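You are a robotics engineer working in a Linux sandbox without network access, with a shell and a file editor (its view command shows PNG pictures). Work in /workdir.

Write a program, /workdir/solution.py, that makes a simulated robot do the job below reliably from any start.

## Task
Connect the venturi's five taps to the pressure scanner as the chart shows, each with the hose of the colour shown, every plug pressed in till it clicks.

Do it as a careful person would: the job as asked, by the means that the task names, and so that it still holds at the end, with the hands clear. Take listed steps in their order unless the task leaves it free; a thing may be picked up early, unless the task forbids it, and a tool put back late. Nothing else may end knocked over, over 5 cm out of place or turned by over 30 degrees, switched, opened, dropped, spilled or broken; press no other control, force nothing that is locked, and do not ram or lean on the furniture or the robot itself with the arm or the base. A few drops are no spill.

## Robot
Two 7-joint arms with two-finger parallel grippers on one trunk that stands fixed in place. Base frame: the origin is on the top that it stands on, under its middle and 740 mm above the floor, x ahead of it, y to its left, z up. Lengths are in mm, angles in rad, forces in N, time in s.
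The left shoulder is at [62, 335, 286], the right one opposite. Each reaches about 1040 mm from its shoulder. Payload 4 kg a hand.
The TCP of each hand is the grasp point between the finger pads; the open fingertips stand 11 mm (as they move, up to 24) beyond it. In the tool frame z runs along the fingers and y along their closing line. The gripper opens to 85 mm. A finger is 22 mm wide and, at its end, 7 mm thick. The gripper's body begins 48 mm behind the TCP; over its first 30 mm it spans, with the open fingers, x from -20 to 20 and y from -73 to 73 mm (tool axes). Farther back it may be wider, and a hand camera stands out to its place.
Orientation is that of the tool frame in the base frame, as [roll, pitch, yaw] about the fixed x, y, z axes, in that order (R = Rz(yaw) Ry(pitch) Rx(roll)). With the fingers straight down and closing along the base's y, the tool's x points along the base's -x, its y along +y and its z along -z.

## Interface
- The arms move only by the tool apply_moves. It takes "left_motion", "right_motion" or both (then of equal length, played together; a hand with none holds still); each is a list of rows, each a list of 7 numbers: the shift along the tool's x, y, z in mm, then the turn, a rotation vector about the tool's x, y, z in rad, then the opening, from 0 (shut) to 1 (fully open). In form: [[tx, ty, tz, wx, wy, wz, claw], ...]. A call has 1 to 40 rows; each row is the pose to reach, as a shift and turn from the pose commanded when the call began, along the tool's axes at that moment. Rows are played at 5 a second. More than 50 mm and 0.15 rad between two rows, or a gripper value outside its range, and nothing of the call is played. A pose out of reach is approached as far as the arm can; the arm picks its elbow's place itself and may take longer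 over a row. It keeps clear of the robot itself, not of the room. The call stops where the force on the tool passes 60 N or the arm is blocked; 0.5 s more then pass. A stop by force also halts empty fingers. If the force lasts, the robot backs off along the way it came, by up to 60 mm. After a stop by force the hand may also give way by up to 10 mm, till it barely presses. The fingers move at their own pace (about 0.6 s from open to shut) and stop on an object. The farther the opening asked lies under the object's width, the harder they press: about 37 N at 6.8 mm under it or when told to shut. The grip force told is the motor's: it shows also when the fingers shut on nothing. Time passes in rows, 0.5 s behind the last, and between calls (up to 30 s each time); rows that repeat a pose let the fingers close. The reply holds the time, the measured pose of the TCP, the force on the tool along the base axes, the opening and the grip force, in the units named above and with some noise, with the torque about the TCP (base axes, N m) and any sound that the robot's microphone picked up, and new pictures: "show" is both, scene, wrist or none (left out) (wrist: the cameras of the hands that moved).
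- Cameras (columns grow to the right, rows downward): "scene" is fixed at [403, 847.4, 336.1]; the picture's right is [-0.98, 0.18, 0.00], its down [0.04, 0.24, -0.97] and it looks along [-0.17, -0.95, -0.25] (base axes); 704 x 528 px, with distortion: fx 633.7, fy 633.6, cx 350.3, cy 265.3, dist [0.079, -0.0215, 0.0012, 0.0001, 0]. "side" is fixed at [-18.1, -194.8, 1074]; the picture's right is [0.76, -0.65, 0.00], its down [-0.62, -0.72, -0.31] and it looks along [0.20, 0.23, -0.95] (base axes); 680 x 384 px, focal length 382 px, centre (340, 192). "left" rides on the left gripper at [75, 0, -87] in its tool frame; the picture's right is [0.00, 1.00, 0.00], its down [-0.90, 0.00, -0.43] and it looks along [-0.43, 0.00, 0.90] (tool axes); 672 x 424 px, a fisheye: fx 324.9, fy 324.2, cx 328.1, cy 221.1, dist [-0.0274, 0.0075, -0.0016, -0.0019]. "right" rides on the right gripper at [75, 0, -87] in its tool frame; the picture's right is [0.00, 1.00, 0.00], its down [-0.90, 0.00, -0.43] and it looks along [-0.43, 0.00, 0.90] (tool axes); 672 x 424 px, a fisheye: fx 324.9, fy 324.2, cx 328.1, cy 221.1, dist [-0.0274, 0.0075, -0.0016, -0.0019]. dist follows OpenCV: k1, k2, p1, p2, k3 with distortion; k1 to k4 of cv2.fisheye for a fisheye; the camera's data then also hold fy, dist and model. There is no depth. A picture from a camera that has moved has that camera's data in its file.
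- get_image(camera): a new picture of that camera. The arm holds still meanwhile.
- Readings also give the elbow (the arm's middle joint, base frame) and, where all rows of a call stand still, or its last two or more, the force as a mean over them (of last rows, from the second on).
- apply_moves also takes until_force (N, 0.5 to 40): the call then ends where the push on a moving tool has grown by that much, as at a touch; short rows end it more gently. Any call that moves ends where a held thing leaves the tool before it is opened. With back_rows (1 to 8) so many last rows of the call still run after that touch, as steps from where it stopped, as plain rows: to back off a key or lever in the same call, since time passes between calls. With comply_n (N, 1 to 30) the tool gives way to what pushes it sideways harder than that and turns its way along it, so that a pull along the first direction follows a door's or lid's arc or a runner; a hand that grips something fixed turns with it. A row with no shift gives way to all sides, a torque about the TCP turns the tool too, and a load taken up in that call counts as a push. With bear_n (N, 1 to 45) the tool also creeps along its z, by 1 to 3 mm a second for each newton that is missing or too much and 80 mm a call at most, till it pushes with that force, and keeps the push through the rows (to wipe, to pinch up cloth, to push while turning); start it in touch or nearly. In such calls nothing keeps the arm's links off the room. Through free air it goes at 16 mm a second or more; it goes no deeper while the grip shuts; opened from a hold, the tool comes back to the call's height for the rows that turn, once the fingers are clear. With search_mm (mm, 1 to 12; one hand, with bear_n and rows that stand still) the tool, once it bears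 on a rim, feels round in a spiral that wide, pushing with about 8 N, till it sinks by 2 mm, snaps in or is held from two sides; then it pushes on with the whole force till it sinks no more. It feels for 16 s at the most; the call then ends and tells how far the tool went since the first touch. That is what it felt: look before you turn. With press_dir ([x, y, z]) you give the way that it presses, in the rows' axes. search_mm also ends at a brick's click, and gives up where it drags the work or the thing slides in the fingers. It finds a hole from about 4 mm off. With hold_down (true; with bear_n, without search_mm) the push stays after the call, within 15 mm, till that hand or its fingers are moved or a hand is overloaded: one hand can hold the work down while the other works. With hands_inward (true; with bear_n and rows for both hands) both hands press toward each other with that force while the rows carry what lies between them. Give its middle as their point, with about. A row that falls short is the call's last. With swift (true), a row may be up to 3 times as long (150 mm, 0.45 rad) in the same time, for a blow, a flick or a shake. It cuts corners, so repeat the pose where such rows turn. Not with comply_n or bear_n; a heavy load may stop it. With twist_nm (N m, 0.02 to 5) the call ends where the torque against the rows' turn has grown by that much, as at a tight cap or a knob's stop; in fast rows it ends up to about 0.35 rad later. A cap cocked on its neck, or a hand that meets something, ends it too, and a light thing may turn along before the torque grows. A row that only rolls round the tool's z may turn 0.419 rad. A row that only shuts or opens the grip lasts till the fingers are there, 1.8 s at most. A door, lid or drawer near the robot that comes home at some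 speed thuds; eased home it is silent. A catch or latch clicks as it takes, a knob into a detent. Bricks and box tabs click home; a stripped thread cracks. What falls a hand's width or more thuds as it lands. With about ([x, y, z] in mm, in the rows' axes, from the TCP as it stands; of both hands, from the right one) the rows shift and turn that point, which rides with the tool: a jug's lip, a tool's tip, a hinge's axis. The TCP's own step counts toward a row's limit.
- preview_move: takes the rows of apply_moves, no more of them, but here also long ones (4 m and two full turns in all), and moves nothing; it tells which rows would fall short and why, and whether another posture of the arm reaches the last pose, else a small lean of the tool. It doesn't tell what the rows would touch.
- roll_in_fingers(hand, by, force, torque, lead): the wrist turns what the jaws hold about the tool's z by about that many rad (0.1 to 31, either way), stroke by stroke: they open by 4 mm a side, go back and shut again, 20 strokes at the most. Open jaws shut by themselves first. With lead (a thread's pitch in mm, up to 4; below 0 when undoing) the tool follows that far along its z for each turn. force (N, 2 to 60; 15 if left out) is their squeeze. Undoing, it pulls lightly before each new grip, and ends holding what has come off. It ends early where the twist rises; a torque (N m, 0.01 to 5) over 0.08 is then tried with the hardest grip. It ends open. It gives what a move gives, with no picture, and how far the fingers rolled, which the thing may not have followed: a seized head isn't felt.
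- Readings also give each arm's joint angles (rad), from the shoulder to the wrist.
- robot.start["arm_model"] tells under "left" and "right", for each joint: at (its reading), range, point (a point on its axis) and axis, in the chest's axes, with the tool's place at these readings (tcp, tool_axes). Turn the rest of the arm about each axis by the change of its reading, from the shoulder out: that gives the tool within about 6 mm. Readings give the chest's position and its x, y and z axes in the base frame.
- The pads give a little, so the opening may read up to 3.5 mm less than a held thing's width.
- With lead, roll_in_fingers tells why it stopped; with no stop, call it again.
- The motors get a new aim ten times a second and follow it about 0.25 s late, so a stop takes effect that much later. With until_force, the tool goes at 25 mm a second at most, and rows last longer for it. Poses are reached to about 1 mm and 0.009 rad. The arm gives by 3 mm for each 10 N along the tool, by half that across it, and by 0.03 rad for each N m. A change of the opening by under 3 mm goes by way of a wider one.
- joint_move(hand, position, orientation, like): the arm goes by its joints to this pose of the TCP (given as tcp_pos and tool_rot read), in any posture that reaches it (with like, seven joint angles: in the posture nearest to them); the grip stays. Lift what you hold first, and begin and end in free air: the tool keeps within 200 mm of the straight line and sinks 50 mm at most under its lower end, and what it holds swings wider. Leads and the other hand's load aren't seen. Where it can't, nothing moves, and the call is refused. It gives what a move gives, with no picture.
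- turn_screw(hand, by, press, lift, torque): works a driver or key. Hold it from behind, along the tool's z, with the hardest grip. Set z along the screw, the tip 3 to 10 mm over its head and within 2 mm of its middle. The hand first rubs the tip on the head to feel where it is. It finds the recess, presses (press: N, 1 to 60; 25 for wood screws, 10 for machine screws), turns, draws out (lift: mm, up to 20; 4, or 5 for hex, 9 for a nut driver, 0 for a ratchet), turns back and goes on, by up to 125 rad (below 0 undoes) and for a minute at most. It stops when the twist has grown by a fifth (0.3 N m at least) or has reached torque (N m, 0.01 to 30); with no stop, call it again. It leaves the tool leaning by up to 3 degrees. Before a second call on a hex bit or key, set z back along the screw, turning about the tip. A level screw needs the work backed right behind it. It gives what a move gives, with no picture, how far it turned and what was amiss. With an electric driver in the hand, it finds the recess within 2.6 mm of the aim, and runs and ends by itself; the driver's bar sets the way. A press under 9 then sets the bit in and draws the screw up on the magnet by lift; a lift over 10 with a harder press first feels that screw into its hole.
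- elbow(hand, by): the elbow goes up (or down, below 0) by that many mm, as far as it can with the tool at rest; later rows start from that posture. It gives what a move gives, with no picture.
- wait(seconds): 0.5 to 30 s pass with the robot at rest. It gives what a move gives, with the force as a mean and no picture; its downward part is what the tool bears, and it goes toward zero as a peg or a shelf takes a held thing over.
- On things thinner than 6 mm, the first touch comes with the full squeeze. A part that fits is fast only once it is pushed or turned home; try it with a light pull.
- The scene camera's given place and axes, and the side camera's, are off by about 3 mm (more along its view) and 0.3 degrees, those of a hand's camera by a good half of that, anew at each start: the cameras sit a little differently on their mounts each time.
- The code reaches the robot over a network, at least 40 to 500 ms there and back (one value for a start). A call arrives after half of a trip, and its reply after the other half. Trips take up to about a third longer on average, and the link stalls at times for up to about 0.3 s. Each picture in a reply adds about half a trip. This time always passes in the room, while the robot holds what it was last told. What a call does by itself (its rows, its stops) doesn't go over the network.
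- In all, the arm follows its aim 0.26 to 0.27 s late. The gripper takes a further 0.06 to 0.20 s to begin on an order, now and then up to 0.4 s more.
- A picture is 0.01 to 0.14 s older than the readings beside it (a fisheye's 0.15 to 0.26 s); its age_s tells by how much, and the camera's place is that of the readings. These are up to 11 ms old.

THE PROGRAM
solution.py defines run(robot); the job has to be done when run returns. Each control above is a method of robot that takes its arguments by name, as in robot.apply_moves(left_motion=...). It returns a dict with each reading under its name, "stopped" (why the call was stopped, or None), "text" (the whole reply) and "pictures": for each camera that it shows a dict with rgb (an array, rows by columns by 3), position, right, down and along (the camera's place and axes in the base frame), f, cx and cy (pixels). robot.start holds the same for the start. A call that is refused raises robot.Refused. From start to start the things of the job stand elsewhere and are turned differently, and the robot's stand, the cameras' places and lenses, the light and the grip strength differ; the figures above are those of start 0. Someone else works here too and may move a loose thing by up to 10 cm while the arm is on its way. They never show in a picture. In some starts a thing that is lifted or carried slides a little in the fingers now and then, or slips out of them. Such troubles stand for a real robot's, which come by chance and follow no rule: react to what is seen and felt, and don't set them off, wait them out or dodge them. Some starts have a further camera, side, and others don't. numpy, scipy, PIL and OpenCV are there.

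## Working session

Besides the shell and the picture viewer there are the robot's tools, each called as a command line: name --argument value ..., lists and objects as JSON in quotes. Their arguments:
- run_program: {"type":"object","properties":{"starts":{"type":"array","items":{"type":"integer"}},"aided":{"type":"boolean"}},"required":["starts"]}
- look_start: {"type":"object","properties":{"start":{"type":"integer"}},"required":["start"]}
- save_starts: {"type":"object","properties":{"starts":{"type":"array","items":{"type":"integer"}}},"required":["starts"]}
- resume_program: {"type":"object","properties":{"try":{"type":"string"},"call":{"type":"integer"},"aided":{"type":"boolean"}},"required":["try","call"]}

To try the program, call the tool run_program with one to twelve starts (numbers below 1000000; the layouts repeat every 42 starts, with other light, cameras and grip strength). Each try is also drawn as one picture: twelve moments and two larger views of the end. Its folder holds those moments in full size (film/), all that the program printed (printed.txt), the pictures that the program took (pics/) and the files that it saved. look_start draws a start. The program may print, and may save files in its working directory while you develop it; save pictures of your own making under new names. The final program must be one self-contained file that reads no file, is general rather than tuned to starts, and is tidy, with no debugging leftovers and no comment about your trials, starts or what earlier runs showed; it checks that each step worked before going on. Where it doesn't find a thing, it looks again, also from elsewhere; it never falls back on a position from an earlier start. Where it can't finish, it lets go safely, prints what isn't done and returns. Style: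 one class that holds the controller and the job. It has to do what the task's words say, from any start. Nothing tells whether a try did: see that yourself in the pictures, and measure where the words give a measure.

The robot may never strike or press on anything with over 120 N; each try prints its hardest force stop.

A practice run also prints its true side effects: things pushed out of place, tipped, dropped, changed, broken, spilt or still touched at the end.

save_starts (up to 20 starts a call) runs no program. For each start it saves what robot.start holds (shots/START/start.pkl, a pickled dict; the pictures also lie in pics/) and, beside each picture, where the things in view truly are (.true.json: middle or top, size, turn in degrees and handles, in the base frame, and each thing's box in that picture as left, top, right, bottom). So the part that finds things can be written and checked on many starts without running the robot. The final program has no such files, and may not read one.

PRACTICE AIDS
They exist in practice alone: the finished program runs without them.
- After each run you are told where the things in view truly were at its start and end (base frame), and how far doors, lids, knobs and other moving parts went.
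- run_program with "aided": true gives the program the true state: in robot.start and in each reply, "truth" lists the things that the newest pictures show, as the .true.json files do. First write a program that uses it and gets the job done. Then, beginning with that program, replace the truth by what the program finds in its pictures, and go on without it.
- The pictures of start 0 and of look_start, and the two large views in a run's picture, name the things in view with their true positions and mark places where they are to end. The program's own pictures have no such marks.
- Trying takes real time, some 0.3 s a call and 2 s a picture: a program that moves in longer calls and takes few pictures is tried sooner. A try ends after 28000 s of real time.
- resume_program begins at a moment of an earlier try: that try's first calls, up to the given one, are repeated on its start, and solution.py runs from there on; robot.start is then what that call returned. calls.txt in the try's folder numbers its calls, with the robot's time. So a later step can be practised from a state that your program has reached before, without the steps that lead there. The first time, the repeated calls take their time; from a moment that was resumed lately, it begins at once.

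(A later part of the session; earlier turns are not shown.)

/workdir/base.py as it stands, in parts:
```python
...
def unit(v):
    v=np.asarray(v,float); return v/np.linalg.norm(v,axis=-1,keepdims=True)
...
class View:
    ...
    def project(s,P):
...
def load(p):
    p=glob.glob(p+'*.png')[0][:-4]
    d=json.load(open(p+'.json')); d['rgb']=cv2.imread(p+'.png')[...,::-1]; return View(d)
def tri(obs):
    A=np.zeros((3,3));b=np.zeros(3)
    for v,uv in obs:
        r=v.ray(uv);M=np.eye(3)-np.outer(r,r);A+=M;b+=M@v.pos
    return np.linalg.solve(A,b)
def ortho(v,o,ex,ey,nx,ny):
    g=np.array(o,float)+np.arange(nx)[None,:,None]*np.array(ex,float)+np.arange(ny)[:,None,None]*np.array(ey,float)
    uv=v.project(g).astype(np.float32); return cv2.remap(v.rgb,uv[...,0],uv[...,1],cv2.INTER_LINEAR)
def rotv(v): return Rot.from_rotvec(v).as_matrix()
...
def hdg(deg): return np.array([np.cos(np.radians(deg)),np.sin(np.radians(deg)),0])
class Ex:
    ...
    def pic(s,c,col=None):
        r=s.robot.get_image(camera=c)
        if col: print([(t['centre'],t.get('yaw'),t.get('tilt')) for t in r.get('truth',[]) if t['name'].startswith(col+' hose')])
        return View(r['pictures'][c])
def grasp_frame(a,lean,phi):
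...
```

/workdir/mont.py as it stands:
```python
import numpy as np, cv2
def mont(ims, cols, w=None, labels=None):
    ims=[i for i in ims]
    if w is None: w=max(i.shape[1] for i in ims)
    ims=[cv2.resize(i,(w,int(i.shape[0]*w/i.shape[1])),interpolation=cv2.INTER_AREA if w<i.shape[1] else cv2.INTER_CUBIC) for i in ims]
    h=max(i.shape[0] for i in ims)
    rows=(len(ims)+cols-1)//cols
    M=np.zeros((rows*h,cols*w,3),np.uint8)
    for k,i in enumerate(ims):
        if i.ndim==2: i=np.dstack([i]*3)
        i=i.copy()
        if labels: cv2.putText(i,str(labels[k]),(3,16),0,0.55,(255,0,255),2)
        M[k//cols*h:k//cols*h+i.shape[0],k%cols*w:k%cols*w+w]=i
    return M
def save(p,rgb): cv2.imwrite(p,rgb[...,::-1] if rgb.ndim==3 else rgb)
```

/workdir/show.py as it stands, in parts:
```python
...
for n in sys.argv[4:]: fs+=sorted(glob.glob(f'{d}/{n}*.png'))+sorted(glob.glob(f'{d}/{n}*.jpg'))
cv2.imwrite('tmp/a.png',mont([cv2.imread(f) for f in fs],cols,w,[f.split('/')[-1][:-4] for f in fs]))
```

resume_program --try "runs/005_start0" --call 28 --aided true

```text
start 0: the program ran to its end; ended at 222 s after 74 calls; force stops 0; side effects: vt blue hose a is still touched; picture: runs/006_start0/film.png
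truly, at the start (base frame, mm): red pressure hose middle [180.0, -68.0, 9.0]; red hose plug middle [63.0, -62.0, 8.0], turned -80.0 degrees; red hose plug middle [287.0, -23.0, 8.0], turned -80.0 degrees; yellow pressure hose middle [197.0, -320.0, 4.0]; yellow hose plug middle [102.0, -252.0, 8.0], turned -113.0 degrees; yellow hose plug middle [312.0, -340.0, 8.0], turned -113.0 degrees; green pressure hose middle [260.0, -43.0, 4.0]; green hose plug middle [152.0, 2.0, 8.0], turned -99.0 degrees; green hose plug middle [377.0, -35.0, 8.0], turned -99.0 degrees; blue pressure hose middle [280.0, -181.0, 4.0]; blue hose plug middle [162.0, -183.0, 8.0], turned -76.0 degrees; blue hose plug middle [383.0, -127.0, 8.0], turned -76.0 degrees; white pressure hose middle [294.0, -114.0, 4.0]; white hose plug middle [177.0, -103.0, 8.0], turned -82.0 degrees; white hose plug middle [403.0, -72.0, 8.0], turned -82.0 degrees; hose chart middle [532.0, 223.0, 133.0], turned -86.0 degrees
truly, at the end (base frame, mm): red pressure hose middle [180.0, -68.0, 9.0]; red hose plug middle [63.0, -62.0, 8.0], turned -80.0 degrees; red hose plug middle [287.0, -23.0, 8.0], turned -80.0 degrees; yellow pressure hose middle [197.0, -320.0, 4.0]; yellow hose plug middle [102.0, -252.0, 8.0], turned -113.0 degrees; yellow hose plug middle [312.0, -340.0, 8.0], turned -113.0 degrees; green pressure hose middle [260.0, -43.0, 4.0]; green hose plug middle [152.0, 2.0, 8.0], turned -99.0 degrees; green hose plug middle [377.0, -35.0, 8.0], turned -99.0 degrees; blue pressure hose middle [259.0, 311.0, 86.0]; blue hose plug middle [202.0, 264.0, 84.0], turned 5.0 degrees; blue hose plug middle [325.0, 388.0, 16.0], turned -100.0 degrees; white pressure hose middle [294.0, -114.0, 4.0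]; white hose plug middle [177.0, -103.0, 8.0], turned -82.0 degrees; white hose plug middle [403.0, -72.0, 8.0], turned -82.0 degrees; hose chart middle [532.0, 223.0, 133.0], turned -86.0 degrees
```

```bash
cd /workdir; d=$(ls -d runs/* | tail -1); sed 's/ q \[[^]]*\]//; s/(right hand): the force on the tool changed by as much as was asked; the//' $d/log.txt | cut -c1-250
```

```text
--- (0, 0)
mv 35.6 right [205.1, 248.1, 92.2] F [0.6, -0.2, -1.0] w 16.1 36.8  []
mv 36.5 right [205.0, 248.7, 91.3] F [0.0, -0.3, 0.5] w 16.1 37.0  []
mv 41.8 right [205.1, 248.1, 76.5] F [0.3, -0.5, 1.1] w 16.1 36.4 stopped in row 23  ['heard: snap']
[([205.0, 265.0, 57.0], 1.0, 1), ([328.0, 405.0, 15.0], -88.0, 40)]
mv 48.8 right [205.1, 248.7, 106.5] F [0.7, 1.1, -0.5] w 16.1 36.9  ['heard: pop']
[([205.0, 266.0, 87.0], 1.0, 1), ([323.0, 395.0, 17.0], -97.0, 32)]
--- (1.5, 0)
mv 49.9 right [206.3, 248.5, 92.5] F [-0.4, 0.1, 0.1] w 16.1 36.9  []
mv 50.7 right [206.7, 248.4, 91.9] F [0.2, -0.7, -0.3] w 16.1 37.2  []
mv 56.0 right [204.9, 248.5, 76.6] F [-2.0, 0.1, 0.3] w 16.1 37.1 stopped in row 23  ['heard: snap']
[([205.0, 265.0, 57.0], 1.0, 2), ([330.0, 404.0, 15.0], -88.0, 40)]
mv 62.8 right [206.0, 248.1, 106.8] F [-1.3, 0.3, 0.2] w 16.1 36.8  ['heard: pop']
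[([206.0, 265.0, 87.0], 1.0, 2), ([325.0, 393.0, 17.0], -97.0, 32)]
--- (0, 1.5)
mv 63.8 right [205.3, 250.2, 91.7] F [0.0, 0.4, 0.1] w 16.1 37.1  []
mv 64.6 right [205.0, 250.2, 91.3] F [-0.6, -0.9, -0.4] w 16.1 36.7  []
mv 69.5 right [204.5, 249.1, 80.5] F [0.8, -0.6, 1.2] w 16.1 36.8 stopped in row 21  []
[([205.0, 266.0, 61.0], 1.0, 3), ([332.0, 401.0, 15.0], -89.0, 40)]
mv 78.6 right [205.4, 247.1, 75.9] F [0.1, 0.1, 0.2] w 16.1 36.6 stopped in row 11 (right hand): it sank and bears again, or is held from two sides; the co ['the right tool went since the first touch: [0.3, -2.1, -4.5]', 'heard: snap']
[([205.0, 265.0, 57.0], 3.0, 2), ([333.0, 402.0, 15.0], -94.0, 40)]
mv 85.4 right [205.2, 247.1, 105.7] F [0.3, -0.1, 0.1] w 16.1 36.7  ['heard: pop']
[([205.0, 264.0, 87.0], 3.0, 2), ([325.0, 389.0, 17.0], -101.0, 31)]
--- (0, -1.5)
mv 86.4 right [205.5, 247.1, 91.7] F [-0.1, 0.5, 0.7] w 16.1 36.7  []
mv 87.2 right [204.1, 247.3, 92.8] F [0.4, -0.1, 0.1] w 16.1 36.7  []
mv 93.1 right [204.8, 247.0, 76.4] F [0.8, 0.7, 0.5] w 16.1 37.3 stopped in row 25  ['heard: snap']
[([205.0, 264.0, 57.0], 2.0, 2), ([333.0, 397.0, 16.0], -94.0, 38)]
mv 99.9 right [204.7, 246.7, 106.4] F [-0.1, 0.1, -0.5] w 16.1 36.0  ['heard: pop']
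[([205.0, 264.0, 87.0], 1.0, 2), ([327.0, 386.0, 17.0], -102.0, 31)]
--- (2.3, 0)
mv 100.9 right [208.2, 247.9, 92.1] F [0.0, -0.8, -0.6] w 16.1 36.6  []
mv 101.7 right [206.6, 248.4, 91.8] F [0.1, 0.2, -0.1] w 16.1 36.4  []
mv 105.2 right [205.3, 247.8, 85.9] F [-0.7, -1.6, 0.9] w 16.1 36.3 stopped in row 15  []
[([205.0, 265.0, 67.0], 1.0, 1), ([335.0, 394.0, 16.0], -96.0, 38)]
mv 108.8 right [205.2, 246.8, 75.3] F [-1.3, 0.2, -0.2] w 16.1 36.8 stopped in row 11 (right hand): it sank and bears again, or is held from two sides; the co ['the right tool went since the first touch: [-0.3, -1.2, -7.4]', 'heard: snap']
[([205.0, 265.0, 59.0], 1.0, 1), ([336.0, 396.0, 16.0], -94.0, 38)]
mv 115.6 right [205.3, 247.1, 105.7] F [-0.2, -0.1, -1.1] w 16.1 36.7  ['heard: pop']
[([205.0, 265.0, 89.0], 1.0, 0), ([329.0, 386.0, 17.0], -101.0, 31)]
--- (0, 2.3)
mv 116.6 right [204.5, 250.3, 91.2] F [0.2, 0.2, -0.7] w 16.1 37.0  []
mv 117.5 right [204.4, 250.3, 92.1] F [-0.3, -0.5, 0.8] w 16.1 37.2  []
mv 121.5 right [204.8, 250.3, 84.0] F [0.4, 0.0, 0.3] w 16.1 36.6 stopped in row 17  []
[([205.0, 267.0, 67.0], 2.0, 6), ([337.0, 397.0, 15.0], -90.0, 41)]
mv 125.1 right [205.1, 248.1, 74.9] F [-1.1, -0.4, -0.7] w 16.1 36.3 stopped in row 11 (right hand): it sank and bears again, or is held from two sides; the co ['the right tool went since the first touch: [0.2, -2.0, -7.0]']
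[([205.0, 266.0, 59.0], 2.0, 3), ([338.0, 399.0, 15.0], -90.0, 40)]
mv 132.1 right [205.1, 247.7, 104.7] F [0.0, 0.1, -0.5] w 16.1 36.9  []
[([205.0, 265.0, 89.0], 2.0, 3), ([329.0, 388.0, 17.0], -98.0, 32)]
--- (0, -2.3)
mv 133.1 right [204.8, 246.4, 91.5] F [-0.3, -0.2, -0.7] w 16.1 37.0  []
mv 133.9 right [204.5, 246.3, 92.6] F [1.0, 0.0, -1.0] w 16.1 36.9  []
mv 139.5 right [205.1, 248.1, 75.2] F [-1.1, -0.3, 11.4] w 16.1 36.8  []
[([205.0, 266.0, 59.0], 3.0, 2), ([337.0, 399.0, 15.0], -92.0, 40)]
mv 142.6 right [205.1, 248.2, 75.3] F [0.7, 0.1, 1.8] w 16.1 37.3 stopped in row 11 (right hand): it sank and bears again, or is held from two sides; the co ['the right tool went since the first touch: [0.0, 0.2, 0.0]', 'heard: snap']
[([205.0, 266.0, 59.0], 3.0, 2), ([337.0, 399.0, 15.0], -92.0, 40)]
mv 149.4 right [204.8, 248.0, 105.9] F [0.6, 0.1, 0.4] w 16.1 36.7  ['heard: pop']
[([205.0, 265.0, 89.0], 3.0, 4), ([328.0, 390.0, 17.0], -97.0, 33)]
--- (3.2, 0)
mv 150.4 right [207.9, 248.3, 90.6] F [0.0, -0.4, -0.7] w 16.1 37.3  []
mv 151.2 right [209.1, 248.0, 93.1] F [0.6, 0.9, -0.5] w 16.1 36.9  []
mv 156.7 right [205.0, 249.3, 77.8] F [-2.2, 0.8, 0.2] w 16.1 36.5 stopped in row 24  []
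[([205.0, 266.0, 61.0], 3.0, 4), ([336.0, 401.0, 15.0], -90.0, 41)]
mv 165.8 right [204.3, 245.3, 75.1] F [-0.6, 0.6, 0.2] w 16.1 37.4 stopped in row 11 (right hand): it sank and bears again, or is held from two sides; the co ['the right tool went since the first touch: [-0.6, -4.0, -2.8]']
[([205.0, 264.0, 59.0], 6.0, 5), ([334.0, 397.0, 15.0], -99.0, 40)]
mv 172.8 right [204.4, 245.7, 105.1] F [0.3, -0.5, 0.2] w 16.1 37.1  []
[([205.0, 264.0, 89.0], 6.0, 5), ([325.0, 384.0, 17.0], -104.0, 29)]
--- (0, 3.2)
mv 173.8 right [205.3, 251.0, 91.7] F [0.0, -0.4, -0.8] w 16.1 36.9  []
mv 174.6 right [204.3, 251.6, 91.9] F [0.1, -0.5, -0.1] w 16.1 37.0  []
mv 178.4 right [204.4, 250.9, 85.2] F [0.5, -0.3, 1.4] w 16.1 36.5 stopped in row 16  []
[([204.0, 268.0, 69.0], 6.0, 3), ([335.0, 396.0, 16.0], -98.0, 38)]
mv 184.0 right [205.0, 246.9, 75.2] F [1.1, 0.4, 1.5] w 16.1 37.3 stopped in row 11 (right hand): it sank and bears again, or is held from two sides; the co ['the right tool went since the first touch: [0.7, -4.4, -10.1]']
[([205.0, 265.0, 59.0], 6.0, 1), ([336.0, 398.0, 15.0], -95.0, 39)]
mv 190.8 right [205.4, 247.0, 104.6] F [-0.5, -0.5, -0.1] w 16.1 36.8  []
[([205.0, 265.0, 89.0], 6.0, 1), ([327.0, 388.0, 17.0], -101.0, 32)]
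--- (0, -3.2)
mv 191.7 right [204.0, 245.7, 92.2] F [0.1, -0.6, -0.6] w 16.1 36.8  []
mv 192.6 right [204.4, 245.3, 92.7] F [-1.4, 0.4, -0.7] w 16.1 37.1  []
mv 198.2 right [205.3, 246.7, 75.4] F [-0.9, 0.7, 11.4] w 16.1 37.1  []
[([205.0, 264.0, 59.0], 7.0, 3), ([334.0, 398.0, 16.0], -96.0, 39)]
mv 215.2 right [204.0, 247.3, 75.4] F [3.1, 0.5, 7.7] w 16.1 36.6  ['the right tool went since the first touch: [-1.2, 0.8, 0.1]']
[([205.0, 265.0, 59.0], 5.0, 1), ([335.0, 400.0, 15.0], -94.0, 40)]
mv 222.0 right [201.1, 246.4, 100.6] F [0.6, -0.4, -0.2] w 16.1 37.2  []
[([202.0, 264.0, 84.0], 5.0, 1), ([325.0, 388.0, 16.0], -100.0, 33)]
```

```bash
cd /workdir; cat > t1.py <<'E'
from base import *
from mont import *
import pickle
S=[pickle.load(open(f'shots/{i}/start.pkl','rb')) for i in range(28)]
for h in('left','right'):
  for s in S[:1]:
    m=s['arm_model'][h]; P=np.array(m['point'])+s['chest position']; A=np.array(m['axis']); t=np.array(m['tcp'])+s['chest position'];T=np.array(m['tool_axes']).T
    for j in range(7):
        R=rotv(-unit(A[j])*m['at'][j]); P[j+1:]=(P[j+1:]-P[j])@R.T+P[j]; A[j+1:]=A[j+1:]@R.T; t=R@(t-P[j])+P[j];T=R@T
    print(h);print(np.c_[P,A]);print(t,T.T.ravel())
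def caps(im,v,a,b,r):
    for t in np.linspace(0,1,int(np.linalg.norm(np.subtract(a,b))/70)+2):
        p=np.array(a)*(1-t)+np.array(b)*t; d=(p-v.pos)@v.R[:,2]
        if d>50:
            u=v.project(p)
            if abs(u).max()<2000: cv2.circle(im,tuple(u.astype(int)),int(r*v.f[0]/d),(255,0,0),1)
ims=[]
for i,c in[(0,'scene'),(5,'scene'),(3,'side'),(1,'side'),(11,'side'),(10,'scene')]:
    v=View(S[i]['pictures'][c]); im=v.rgb.copy()
    caps(im,v,(-40,0,0),(-40,0,40),55);caps(im,v,(-40,0,110),(-300,0,1000),22)
    ims.append(im)
save('tmp/a.png',mont(ims,3,600))
E
python3 t1.py
```

```text
left
[[  59.8   330.    157.6     0.      0.     -1.  ]
 [  59.76  335.41  285.9     0.      1.      0.  ]
 [  59.78  341.75  496.3    -0.      0.      1.  ]
 [  59.77  335.39  706.78   -0.      1.     -0.  ]
 [  59.84  329.    915.17    0.      0.      1.  ]
 [  59.85  328.79 1021.08    0.      1.     -0.  ]
 [  59.79  328.71 1188.48   -0.      0.      1.  ]]
[  59.77  328.7  1330.58] [-1.  0. -0. -0. -1.  0. -0.  0.  1.]
right
[[  59.8  -330.    157.6     0.      0.      1.  ]
 [  59.76 -335.36  285.9    -0.      1.      0.  ]
 [  59.84 -341.74  496.3    -0.     -0.     -1.  ]
 [  59.84 -335.36  706.71   -0.      1.      0.  ]
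 [  59.85 -329.01  915.18   -0.      0.     -1.  ]
 [  59.86 -328.89 1021.04   -0.      1.      0.  ]
 [  59.87 -328.63 1188.54   -0.      0.     -1.  ]]
[  59.86 -328.55 1330.54] [-1.  0.  0. -0. -1. -0.  0. -0.  1.]
```

View /workdir/tmp/a.png

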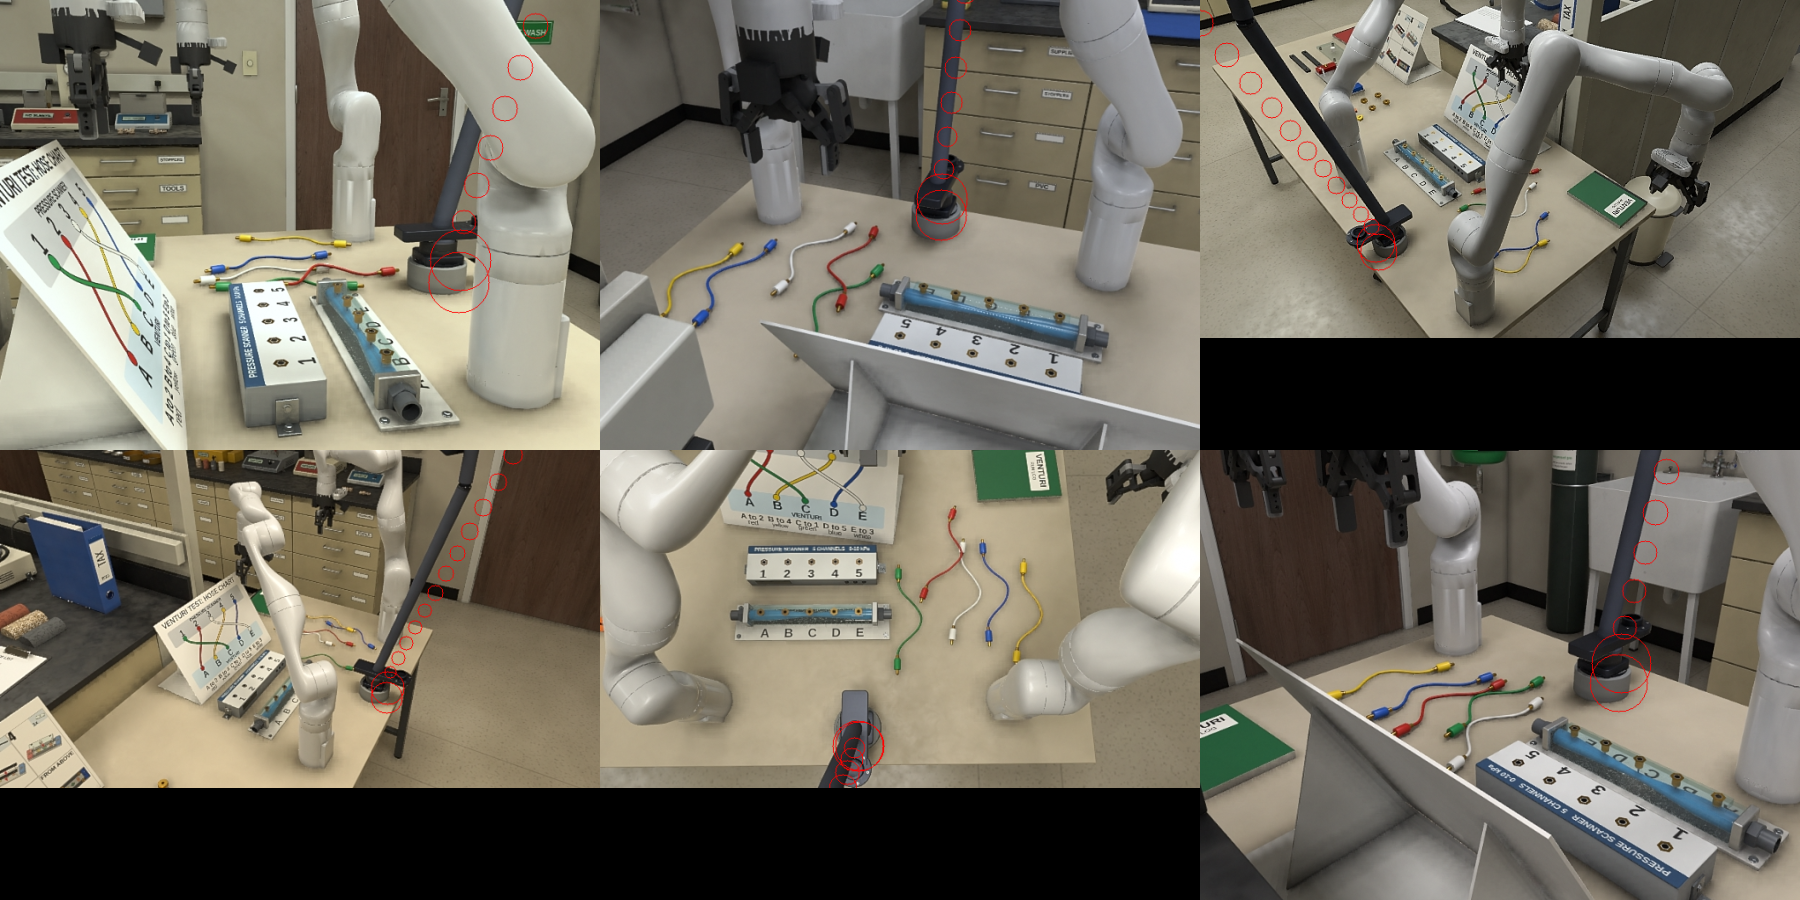

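```bash
cd /workdir; mkdir -p src; cat > t1.py <<'E'
from base import *
from mont import *
import pickle
from scipy.optimize import least_squares
S=[pickle.load(open(f'shots/{i}/start.pkl','rb')) for i in range(12)]
def ony(i,c,uv):
    v=View(S[i]['pictures'][c]); k=v.rgb.shape[1]/600
    return least_squares(lambda x:v.project([x[0],0,x[1]])-np.array(uv)*k,[0,200]).x
print([ony(0,'scene',u) for u in[(395,232),(441,222),(465,130),(408,275),(466,275)]])
print([ony(1,'side',u) for u in[(383,210),(466,35),(468,2),(354,213),(405,222)]])
print([ony(3,'side',u) for u in[(185,215),(45,20),(38,2)]])
d='runs/003_start0/pics/'
v2,v4,v14=[load(d+n) for n in '002 004 014'.split()]
v0=View(S[0]['pictures']['left'])
D=tri([(v2,(369,208)),(v4,(281.5,317.5)),(v0,(444,106))]);B=tri([(v2,(466,203)),(v4,(411,310)),(v0,(559,114))]);p5=tri([(v2,(318,297)),(v0,(394,216))]);p4=tri([(v2,(379,293)),(v0,(490.5,211))])
print(D,B,p5,p4)
ex=hdg(-86);back=hdg(4); print(np.degrees(np.arctan2(p5[2]-D[2],(p5-D)@back)),(D-[532,223,0])@back,(D-[532,223,0])@ex)
up=back*np.cos(np.radians(55))+Z*np.sin(np.radians(55))
o=D-ex*((D-[532,223,0])@ex)-up*D[2]/up[2];print(o,(o-[532,223,0])@back)
save('tmp/a.png',np.hstack([ortho(v,o-230*ex+350*up,ex,-up,460,370) for v in(v2,v0,v14)]))
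E
python3 t1.py
cat > src/a_head.py <<'E'
"""Connects the venturi's five taps to the pressure scanner as the hose chart shows."""
import itertools
from types import SimpleNamespace as Record

import cv2
import numpy as np
from scipy import ndimage
from scipy.optimize import least_squares, linear_sum_assignment
from scipy.sparse.csgraph import dijkstra
from scipy.spatial.transform import Rotation

HANDS = ("left", "right")
OTHER = {"left": "right", "right": "left"}
COLOURS = ("red", "yellow", "green", "blue", "white")
UP = np.array([0.0, 0.0, 1.0])


# ---------------------------------------------------------------- geometry

def unit(v):
    v = np.asarray(v, float)
    return v / (np.linalg.norm(v, axis=-1, keepdims=True) + 1e-12)


def length(v):
    return np.linalg.norm(v, axis=-1)


def dot(a, b):
    return np.sum(a * b, axis=-1)


def across(v, axis):
    """The part of v that is square to a unit axis."""
    return v - axis * dot(v, axis)[..., None]


def angle(a, b):
    return np.degrees(np.arccos(np.clip(dot(unit(a), unit(b)), -1, 1)))


def heading(degrees):
    a = np.radians(degrees)
    return np.stack([np.cos(a), np.sin(a), np.zeros_like(a)], -1)


def frame(z, x):
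    """Axes (as columns) with this z and an x as near as can be to the given one."""
    z = unit(z)
    x = unit(across(np.asarray(x, float), z))
    z = np.broadcast_to(z, x.shape)
    return np.stack([x, np.cross(z, x), z], -1)


def turn(vector):
    vector = np.asarray(vector, float)
    return Rotation.from_rotvec(vector.reshape(-1, 3)).as_matrix().reshape(vector.shape + (3,))


def turn_vector(axes):
    return Rotation.from_matrix(axes).as_rotvec()


def apply(axes, v):
    return (axes @ np.asarray(v, float)[..., None])[..., 0]


def inverse(axes):
    return np.swapaxes(axes, -1, -2)


def beads(a, b, radius, count):
    """Spheres (x, y, z, r) in a line."""
    return np.c_[np.linspace(a, b, count), np.full(count, radius)]


def box_distance(points, box):
    centre, axes, half = box
    d = np.abs((points - centre) @ axes) - half
    return length(np.maximum(d, 0)) + np.minimum(d.max(-1), 0)


def sphere_gaps(a, b):
    """For each sphere of a (..., 4), the gap to the nearest of the spheres b (n, 4)."""
    p, q = a[..., :3], b[:, :3]
    square = dot(p, p)[..., None] + dot(q, q) - 2 * p @ q.T
    return (np.sqrt(np.maximum(square, 0)) - b[:, 3]).min(-1) - a[..., 3]


def shortfall(value, wanted):
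    """0 where the value is as large as wanted, 1 where it is nil."""
    return np.maximum(1 - np.asarray(value) / wanted, 0) ** 2

E
cat > src/b_kin.py <<'E'

# ---------------------------------------------------------------- the robot's body

MAST = np.vstack([beads([0, 0, 20], [0, 0, 50], 52, 2), beads([42, 0, 92], [-90, 0, 92], 32, 5),
                  beads([-10, 0, 120], [-170, 0, 760], 26, 22), beads([-170, 0, 800], [-150, 0, 900], 35, 3),
                  [[-120, 0, 1020, 110]]])


def arm_from_model(model, chest, chest_axes):
    """The arm's joint axes and tool with all joints at zero, in the base frame."""
    point = np.array(model["point"]) @ chest_axes + chest
    axis = unit(np.array(model["axis"]) @ chest_axes)
    tcp = np.array(model["tcp"]) @ chest_axes + chest
    tool = (np.array(model["tool_axes"]) @ chest_axes).T
    for j, reading in enumerate(model["at"]):
        back = turn(-axis[j] * reading)
        point[j + 1:] = (point[j + 1:] - point[j]) @ back.T + point[j]
        axis[j + 1:] = axis[j + 1:] @ back.T
        tcp, tool = back @ (tcp - point[j]) + point[j], back @ tool
    limits = np.array(model["range"])
    shoulder = np.r_[point[0, :2], point[1, 2]]
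    return Record(point=point, axis=axis, tcp=tcp, tool=frame(tool[:, 2], tool[:, 0]),
                  low=limits[:, 0], high=limits[:, 1], sign=np.sign(axis[:, 1] + axis[:, 2]), shoulder=shoulder,
                  cross=np.cross(np.eye(3), axis[:, None]), links=np.diff([*point[1::2, 2], tcp[2]]),
                  column=np.vstack([beads(shoulder * [1, 1, 0], shoulder, 50, 9), [*shoulder, 62]]))


def forward(arm, q):
    """Tool place, tool axes, joint points and joint axes for postures q (n, 7)."""
    axes = np.broadcast_to(np.eye(3), (len(q), 3, 3))
    place = np.broadcast_to(arm.point[0], (len(q), 3))
    ahead = np.diff(np.vstack([arm.point, arm.tcp]), axis=0)
    points, directions = [], []
    for j, k in enumerate(arm.cross):
        points.append(place)
        directions.append(axes @ arm.axis[j])
        a = q[:, j, None, None]
        axes = axes @ (np.eye(3) + np.sin(a) * k + (1 - np.cos(a)) * (k @ k))
        place = place + axes @ ahead[j]
    return place, axes @ arm.tool, np.stack(points, 1), np.stack(directions, 1)


def follow(arm, q, place, axes, rounds=2):
    """The postures next to q that bring the tool to nearby poses, and by how much (mm) they miss."""
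    for k in range(rounds + 1):
        p, r, points, directions = forward(arm, q)
        twist = np.cross(inverse(r), inverse(np.broadcast_to(axes, r.shape))).sum(1) / 2
        error = np.concatenate([(place - p) / 300, twist], 1)
        if k == rounds:
            return q, 300 * length(error)
        jacobian = np.concatenate([np.cross(directions, p[:, None] - points) / 300, directions], 2)
        step = jacobian @ np.linalg.solve(inverse(jacobian) @ jacobian + 1e-4 * np.eye(6), error[..., None])
        q = q + np.clip(step[..., 0], -0.5, 0.5)


def postures(arm, place, axes, swivels=(-50, -25, 0, 25, 50)):
    """Elbow-up postures for tool poses (n, 3), (n, 3, 3): the postures and the pose that each belongs to."""
    def zyz(r, side):
        return np.stack([np.arctan2(side * r[:, 1, 2], side * r[:, 0, 2]), side * np.arccos(np.clip(r[:, 2, 2], -1, 1)),
                         np.arctan2(side * r[:, 2, 1], -side * r[:, 2, 0])], 1)

    upper, lower, hand = arm.links
    reach = place - hand * axes[:, :, 2] - arm.shoulder
    bend = np.arccos(np.clip((dot(reach, reach) - upper ** 2 - lower ** 2) / (2 * upper * lower), -1, 1))
    owner = np.repeat(np.flatnonzero((bend > 0.3) & (bend < arm.high[3])), len(swivels))
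    if not len(owner):
        return np.zeros((0, 7)), owner
    line, bend = unit(reach[owner]), bend[owner, None]
    elbow = apply(turn(line * np.radians(np.resize(swivels, len(owner)))[:, None]), UP)
    y = np.array([0.0, 1.0, 0.0])
    shoulder = frame(line, -elbow) @ turn(-y * np.arctan2(lower * np.sin(bend), upper + lower * np.cos(bend)))
    wrist = inverse(shoulder @ turn(y * bend)) @ axes[owner] @ arm.tool.T
    q = np.vstack([np.c_[zyz(shoulder, a), bend, zyz(wrist, b)] for a in (1, -1) for b in (1, -1)]) * arm.sign
    owner = np.tile(owner, 4)
    q, miss = follow(arm, q, place[owner], axes[owner])
    good = (miss < 2) & (joint_room(arm, q) > 0.03)
    return q[good], owner[good]


def joint_room(arm, q):
    return np.minimum(q - arm.low, arm.high - q).min(-1)


def finger_reach(width):
    """How far the fingertips stand beyond the TCP at this opening."""
    return 24 - 13 * ((width - 10) / 75) ** 2


def hand_spheres(place, axes, width):
    """Spheres round the gripper, its camera and the wrist; the first twelve are the finger pads."""
    h, tip = width / 2, finger_reach(width)
    fourfold = [(7.5, h + 3.5, tip - 3.5, 4), (7, h + 4, tip - 14, 5), (7, h + 4, tip - 26, 5.5),
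                (11, h + 8, tip - 46, 9), (5, h + 26, tip - 43, 10), (10, h / 2 + 12, -42, 11)]
    twofold = [(0, h / 2 + 44, -38, 14), (0, 57, -62, 15), (0, 46, -80, 15), (0, 18, -68, 21),
               (-50, 10, -85, 14), (-50, 10, -115, 14), (62, 28, -140, 22)]
    single = [(80, 0, -97, 22), (52, 0, -115, 16), (62, 0, -145, 25), (0, 0, -112, 40), (0, 0, -150, 41),
              (0, 0, -190, 42), (0, 0, -230, 43), (0, 0, -270, 47), (0, 0, -310, 56)]
    local = np.array([(x * i, y * j, z, r) for x, y, z, r in fourfold for i in (1, -1) for j in (1, -1)]
                     + [(x, y * j, z, r) for x, y, z, r in twofold for j in (1, -1)] + single, float)
    centres = local[:, :3] @ inverse(axes) + place[..., None, :]
    return np.concatenate([centres, np.broadcast_to(local[:, 3:], centres.shape[:-1] + (1,))], -1)


def arm_spheres(arm, q, width):
    """Spheres round the hand, then eight round the forearm and nine round the upper arm, for postures q."""
    place, axes, points, _ = forward(arm, q)
    shoulder, elbow, wrist = points[:, 1], points[:, 3], points[:, 5]
    centres = np.concatenate([np.linspace(wrist, elbow, 9, axis=1)[:, 1:],
                              np.linspace(elbow, shoulder, 11, axis=1)[:, 1:-1]], 1)
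    radii = np.array([50, 44, 42, 42, 44, 46, 54, 62, 56, 48, 46, 46, 46, 46, 48, 50, 56.0])
    links = np.concatenate([centres, np.broadcast_to(radii[:, None], centres.shape[:-1] + (1,))], -1)
    return np.concatenate([hand_spheres(place, axes, width), links], 1)

E
cat > t2.py <<'E'
exec(open('src/a_head.py').read()+open('src/b_kin.py').read())
import pickle,re
np.set_printoptions(precision=2,suppress=True,linewidth=160)
s=pickle.load(open('shots/0/start.pkl','rb'))
arm=arm_from_model(s['arm_model']['right'],np.array(s['chest position']),np.array(s['chest axes']))
L=[l for l in open('runs/004_start0/printed.txt') if ' right [' in l]
Q=np.array([eval(re.search(r' q (\[[^]]*\])',l)[1]) for l in L]);P=np.array([eval(re.search(r'right (\[[^]]*\])',l)[1]) for l in L])
p,R,pts,_=forward(arm,Q);print(abs(p-P).max(1))
def sw(pts):
    l=unit(pts[:,5]-pts[:,1]);e=unit(across(pts[:,3]-pts[:,1],l));u=unit(across(UP,l));return np.degrees(np.arctan2(dot(np.cross(u,e),l),dot(u,e)))
for i in range(len(Q)-1):
    q=Q[i:i+1];w=turn_vector(R[i].T@R[i+1])
    for t in np.linspace(0,1,20): q,m=follow(arm,q,p[i]+t*(p[i+1]-p[i]),R[i]@turn(w*t))
    print(q[0]-Q[i+1],sw(pts[i+1:i+2]),sw(forward(arm,q)[2]))
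print(postures(arm,p[:1],R[:1],(0,)))
E
python3 t2.py
```

```text
[array([83.37, 98.01]), array([  1.66, 111.99]), array([-28.84, 267.09]), array([56.2 , 19.09]), array([-51.71,  12.75])]
[array([-11.87, 150.06]), array([-157.94,  729.86]), array([-148.12,  804.22]), array([ 83.88, 101.81]), array([-86.27, 129.97])]
[array([  4.55, 128.94]), array([-158.55,  731.99]), array([-158.93,  763.49])]
[487.68 152.32  88.56] [478.47 286.49  89.94] [549.72  89.28 190.11] [545.34 156.09 190.35]
60.4845148087623 -49.14199380871572 67.41935389574999
[421.12 215.25   0.  ] -111.15211761783945
[0.34 0.44 0.68 0.6  0.32 0.43 0.63 0.25 1.07 0.34 0.35 0.96 0.15 0.33]
[ 0.    0.    0.01  0.   -0.    0.    0.  ] [-45.18] [-45.57]
[ 0.  0.  0.  0. -0.  0.  0.] [-44.6] [-44.74]
[-0. -0. -0. -0.  0. -0. -0.] [-44.64] [-44.62]
[ 0.    0.    0.01  0.   -0.    0.    0.01] [-44.25] [-44.7]
[ 0.2   0.14  0.47  0.01 -0.13  0.11  0.28] [-22.91] [-45.38]
[-0. -0. -0. -0.  0. -0. -0.] [-5.12] [-5.1]
[ 0.35  0.01  0.4   0.01 -0.03  0.08  0.04] [-1.34] [-6.11]
[ 0.   -0.    0.01  0.    0.    0.   -0.  ] [1.99] [1.86]
[-0.01 -0.   -0.01 -0.   -0.   -0.    0.01] [-3.57] [-3.31]
[-0. -0. -0. -0. -0. -0.  0.] [-3.74] [-3.69]
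[-0. -0. -0. -0. -0. -0.  0.] [-4.86] [-4.8]
[-0. -0. -0. -0. -0. -0.  0.] [-4.72] [-4.71]
[ 0.63 -0.13  0.86  0.02  0.63  0.19 -0.71] [24.02] [-3.41]
(array([[ 0.47,  0.64,  0.  ,  1.8 , -0.17,  1.52,  3.  ],
       [ 0.47,  0.64,  0.  ,  1.8 ,  2.97, -1.52, -0.14]]), array([0, 0]))
```

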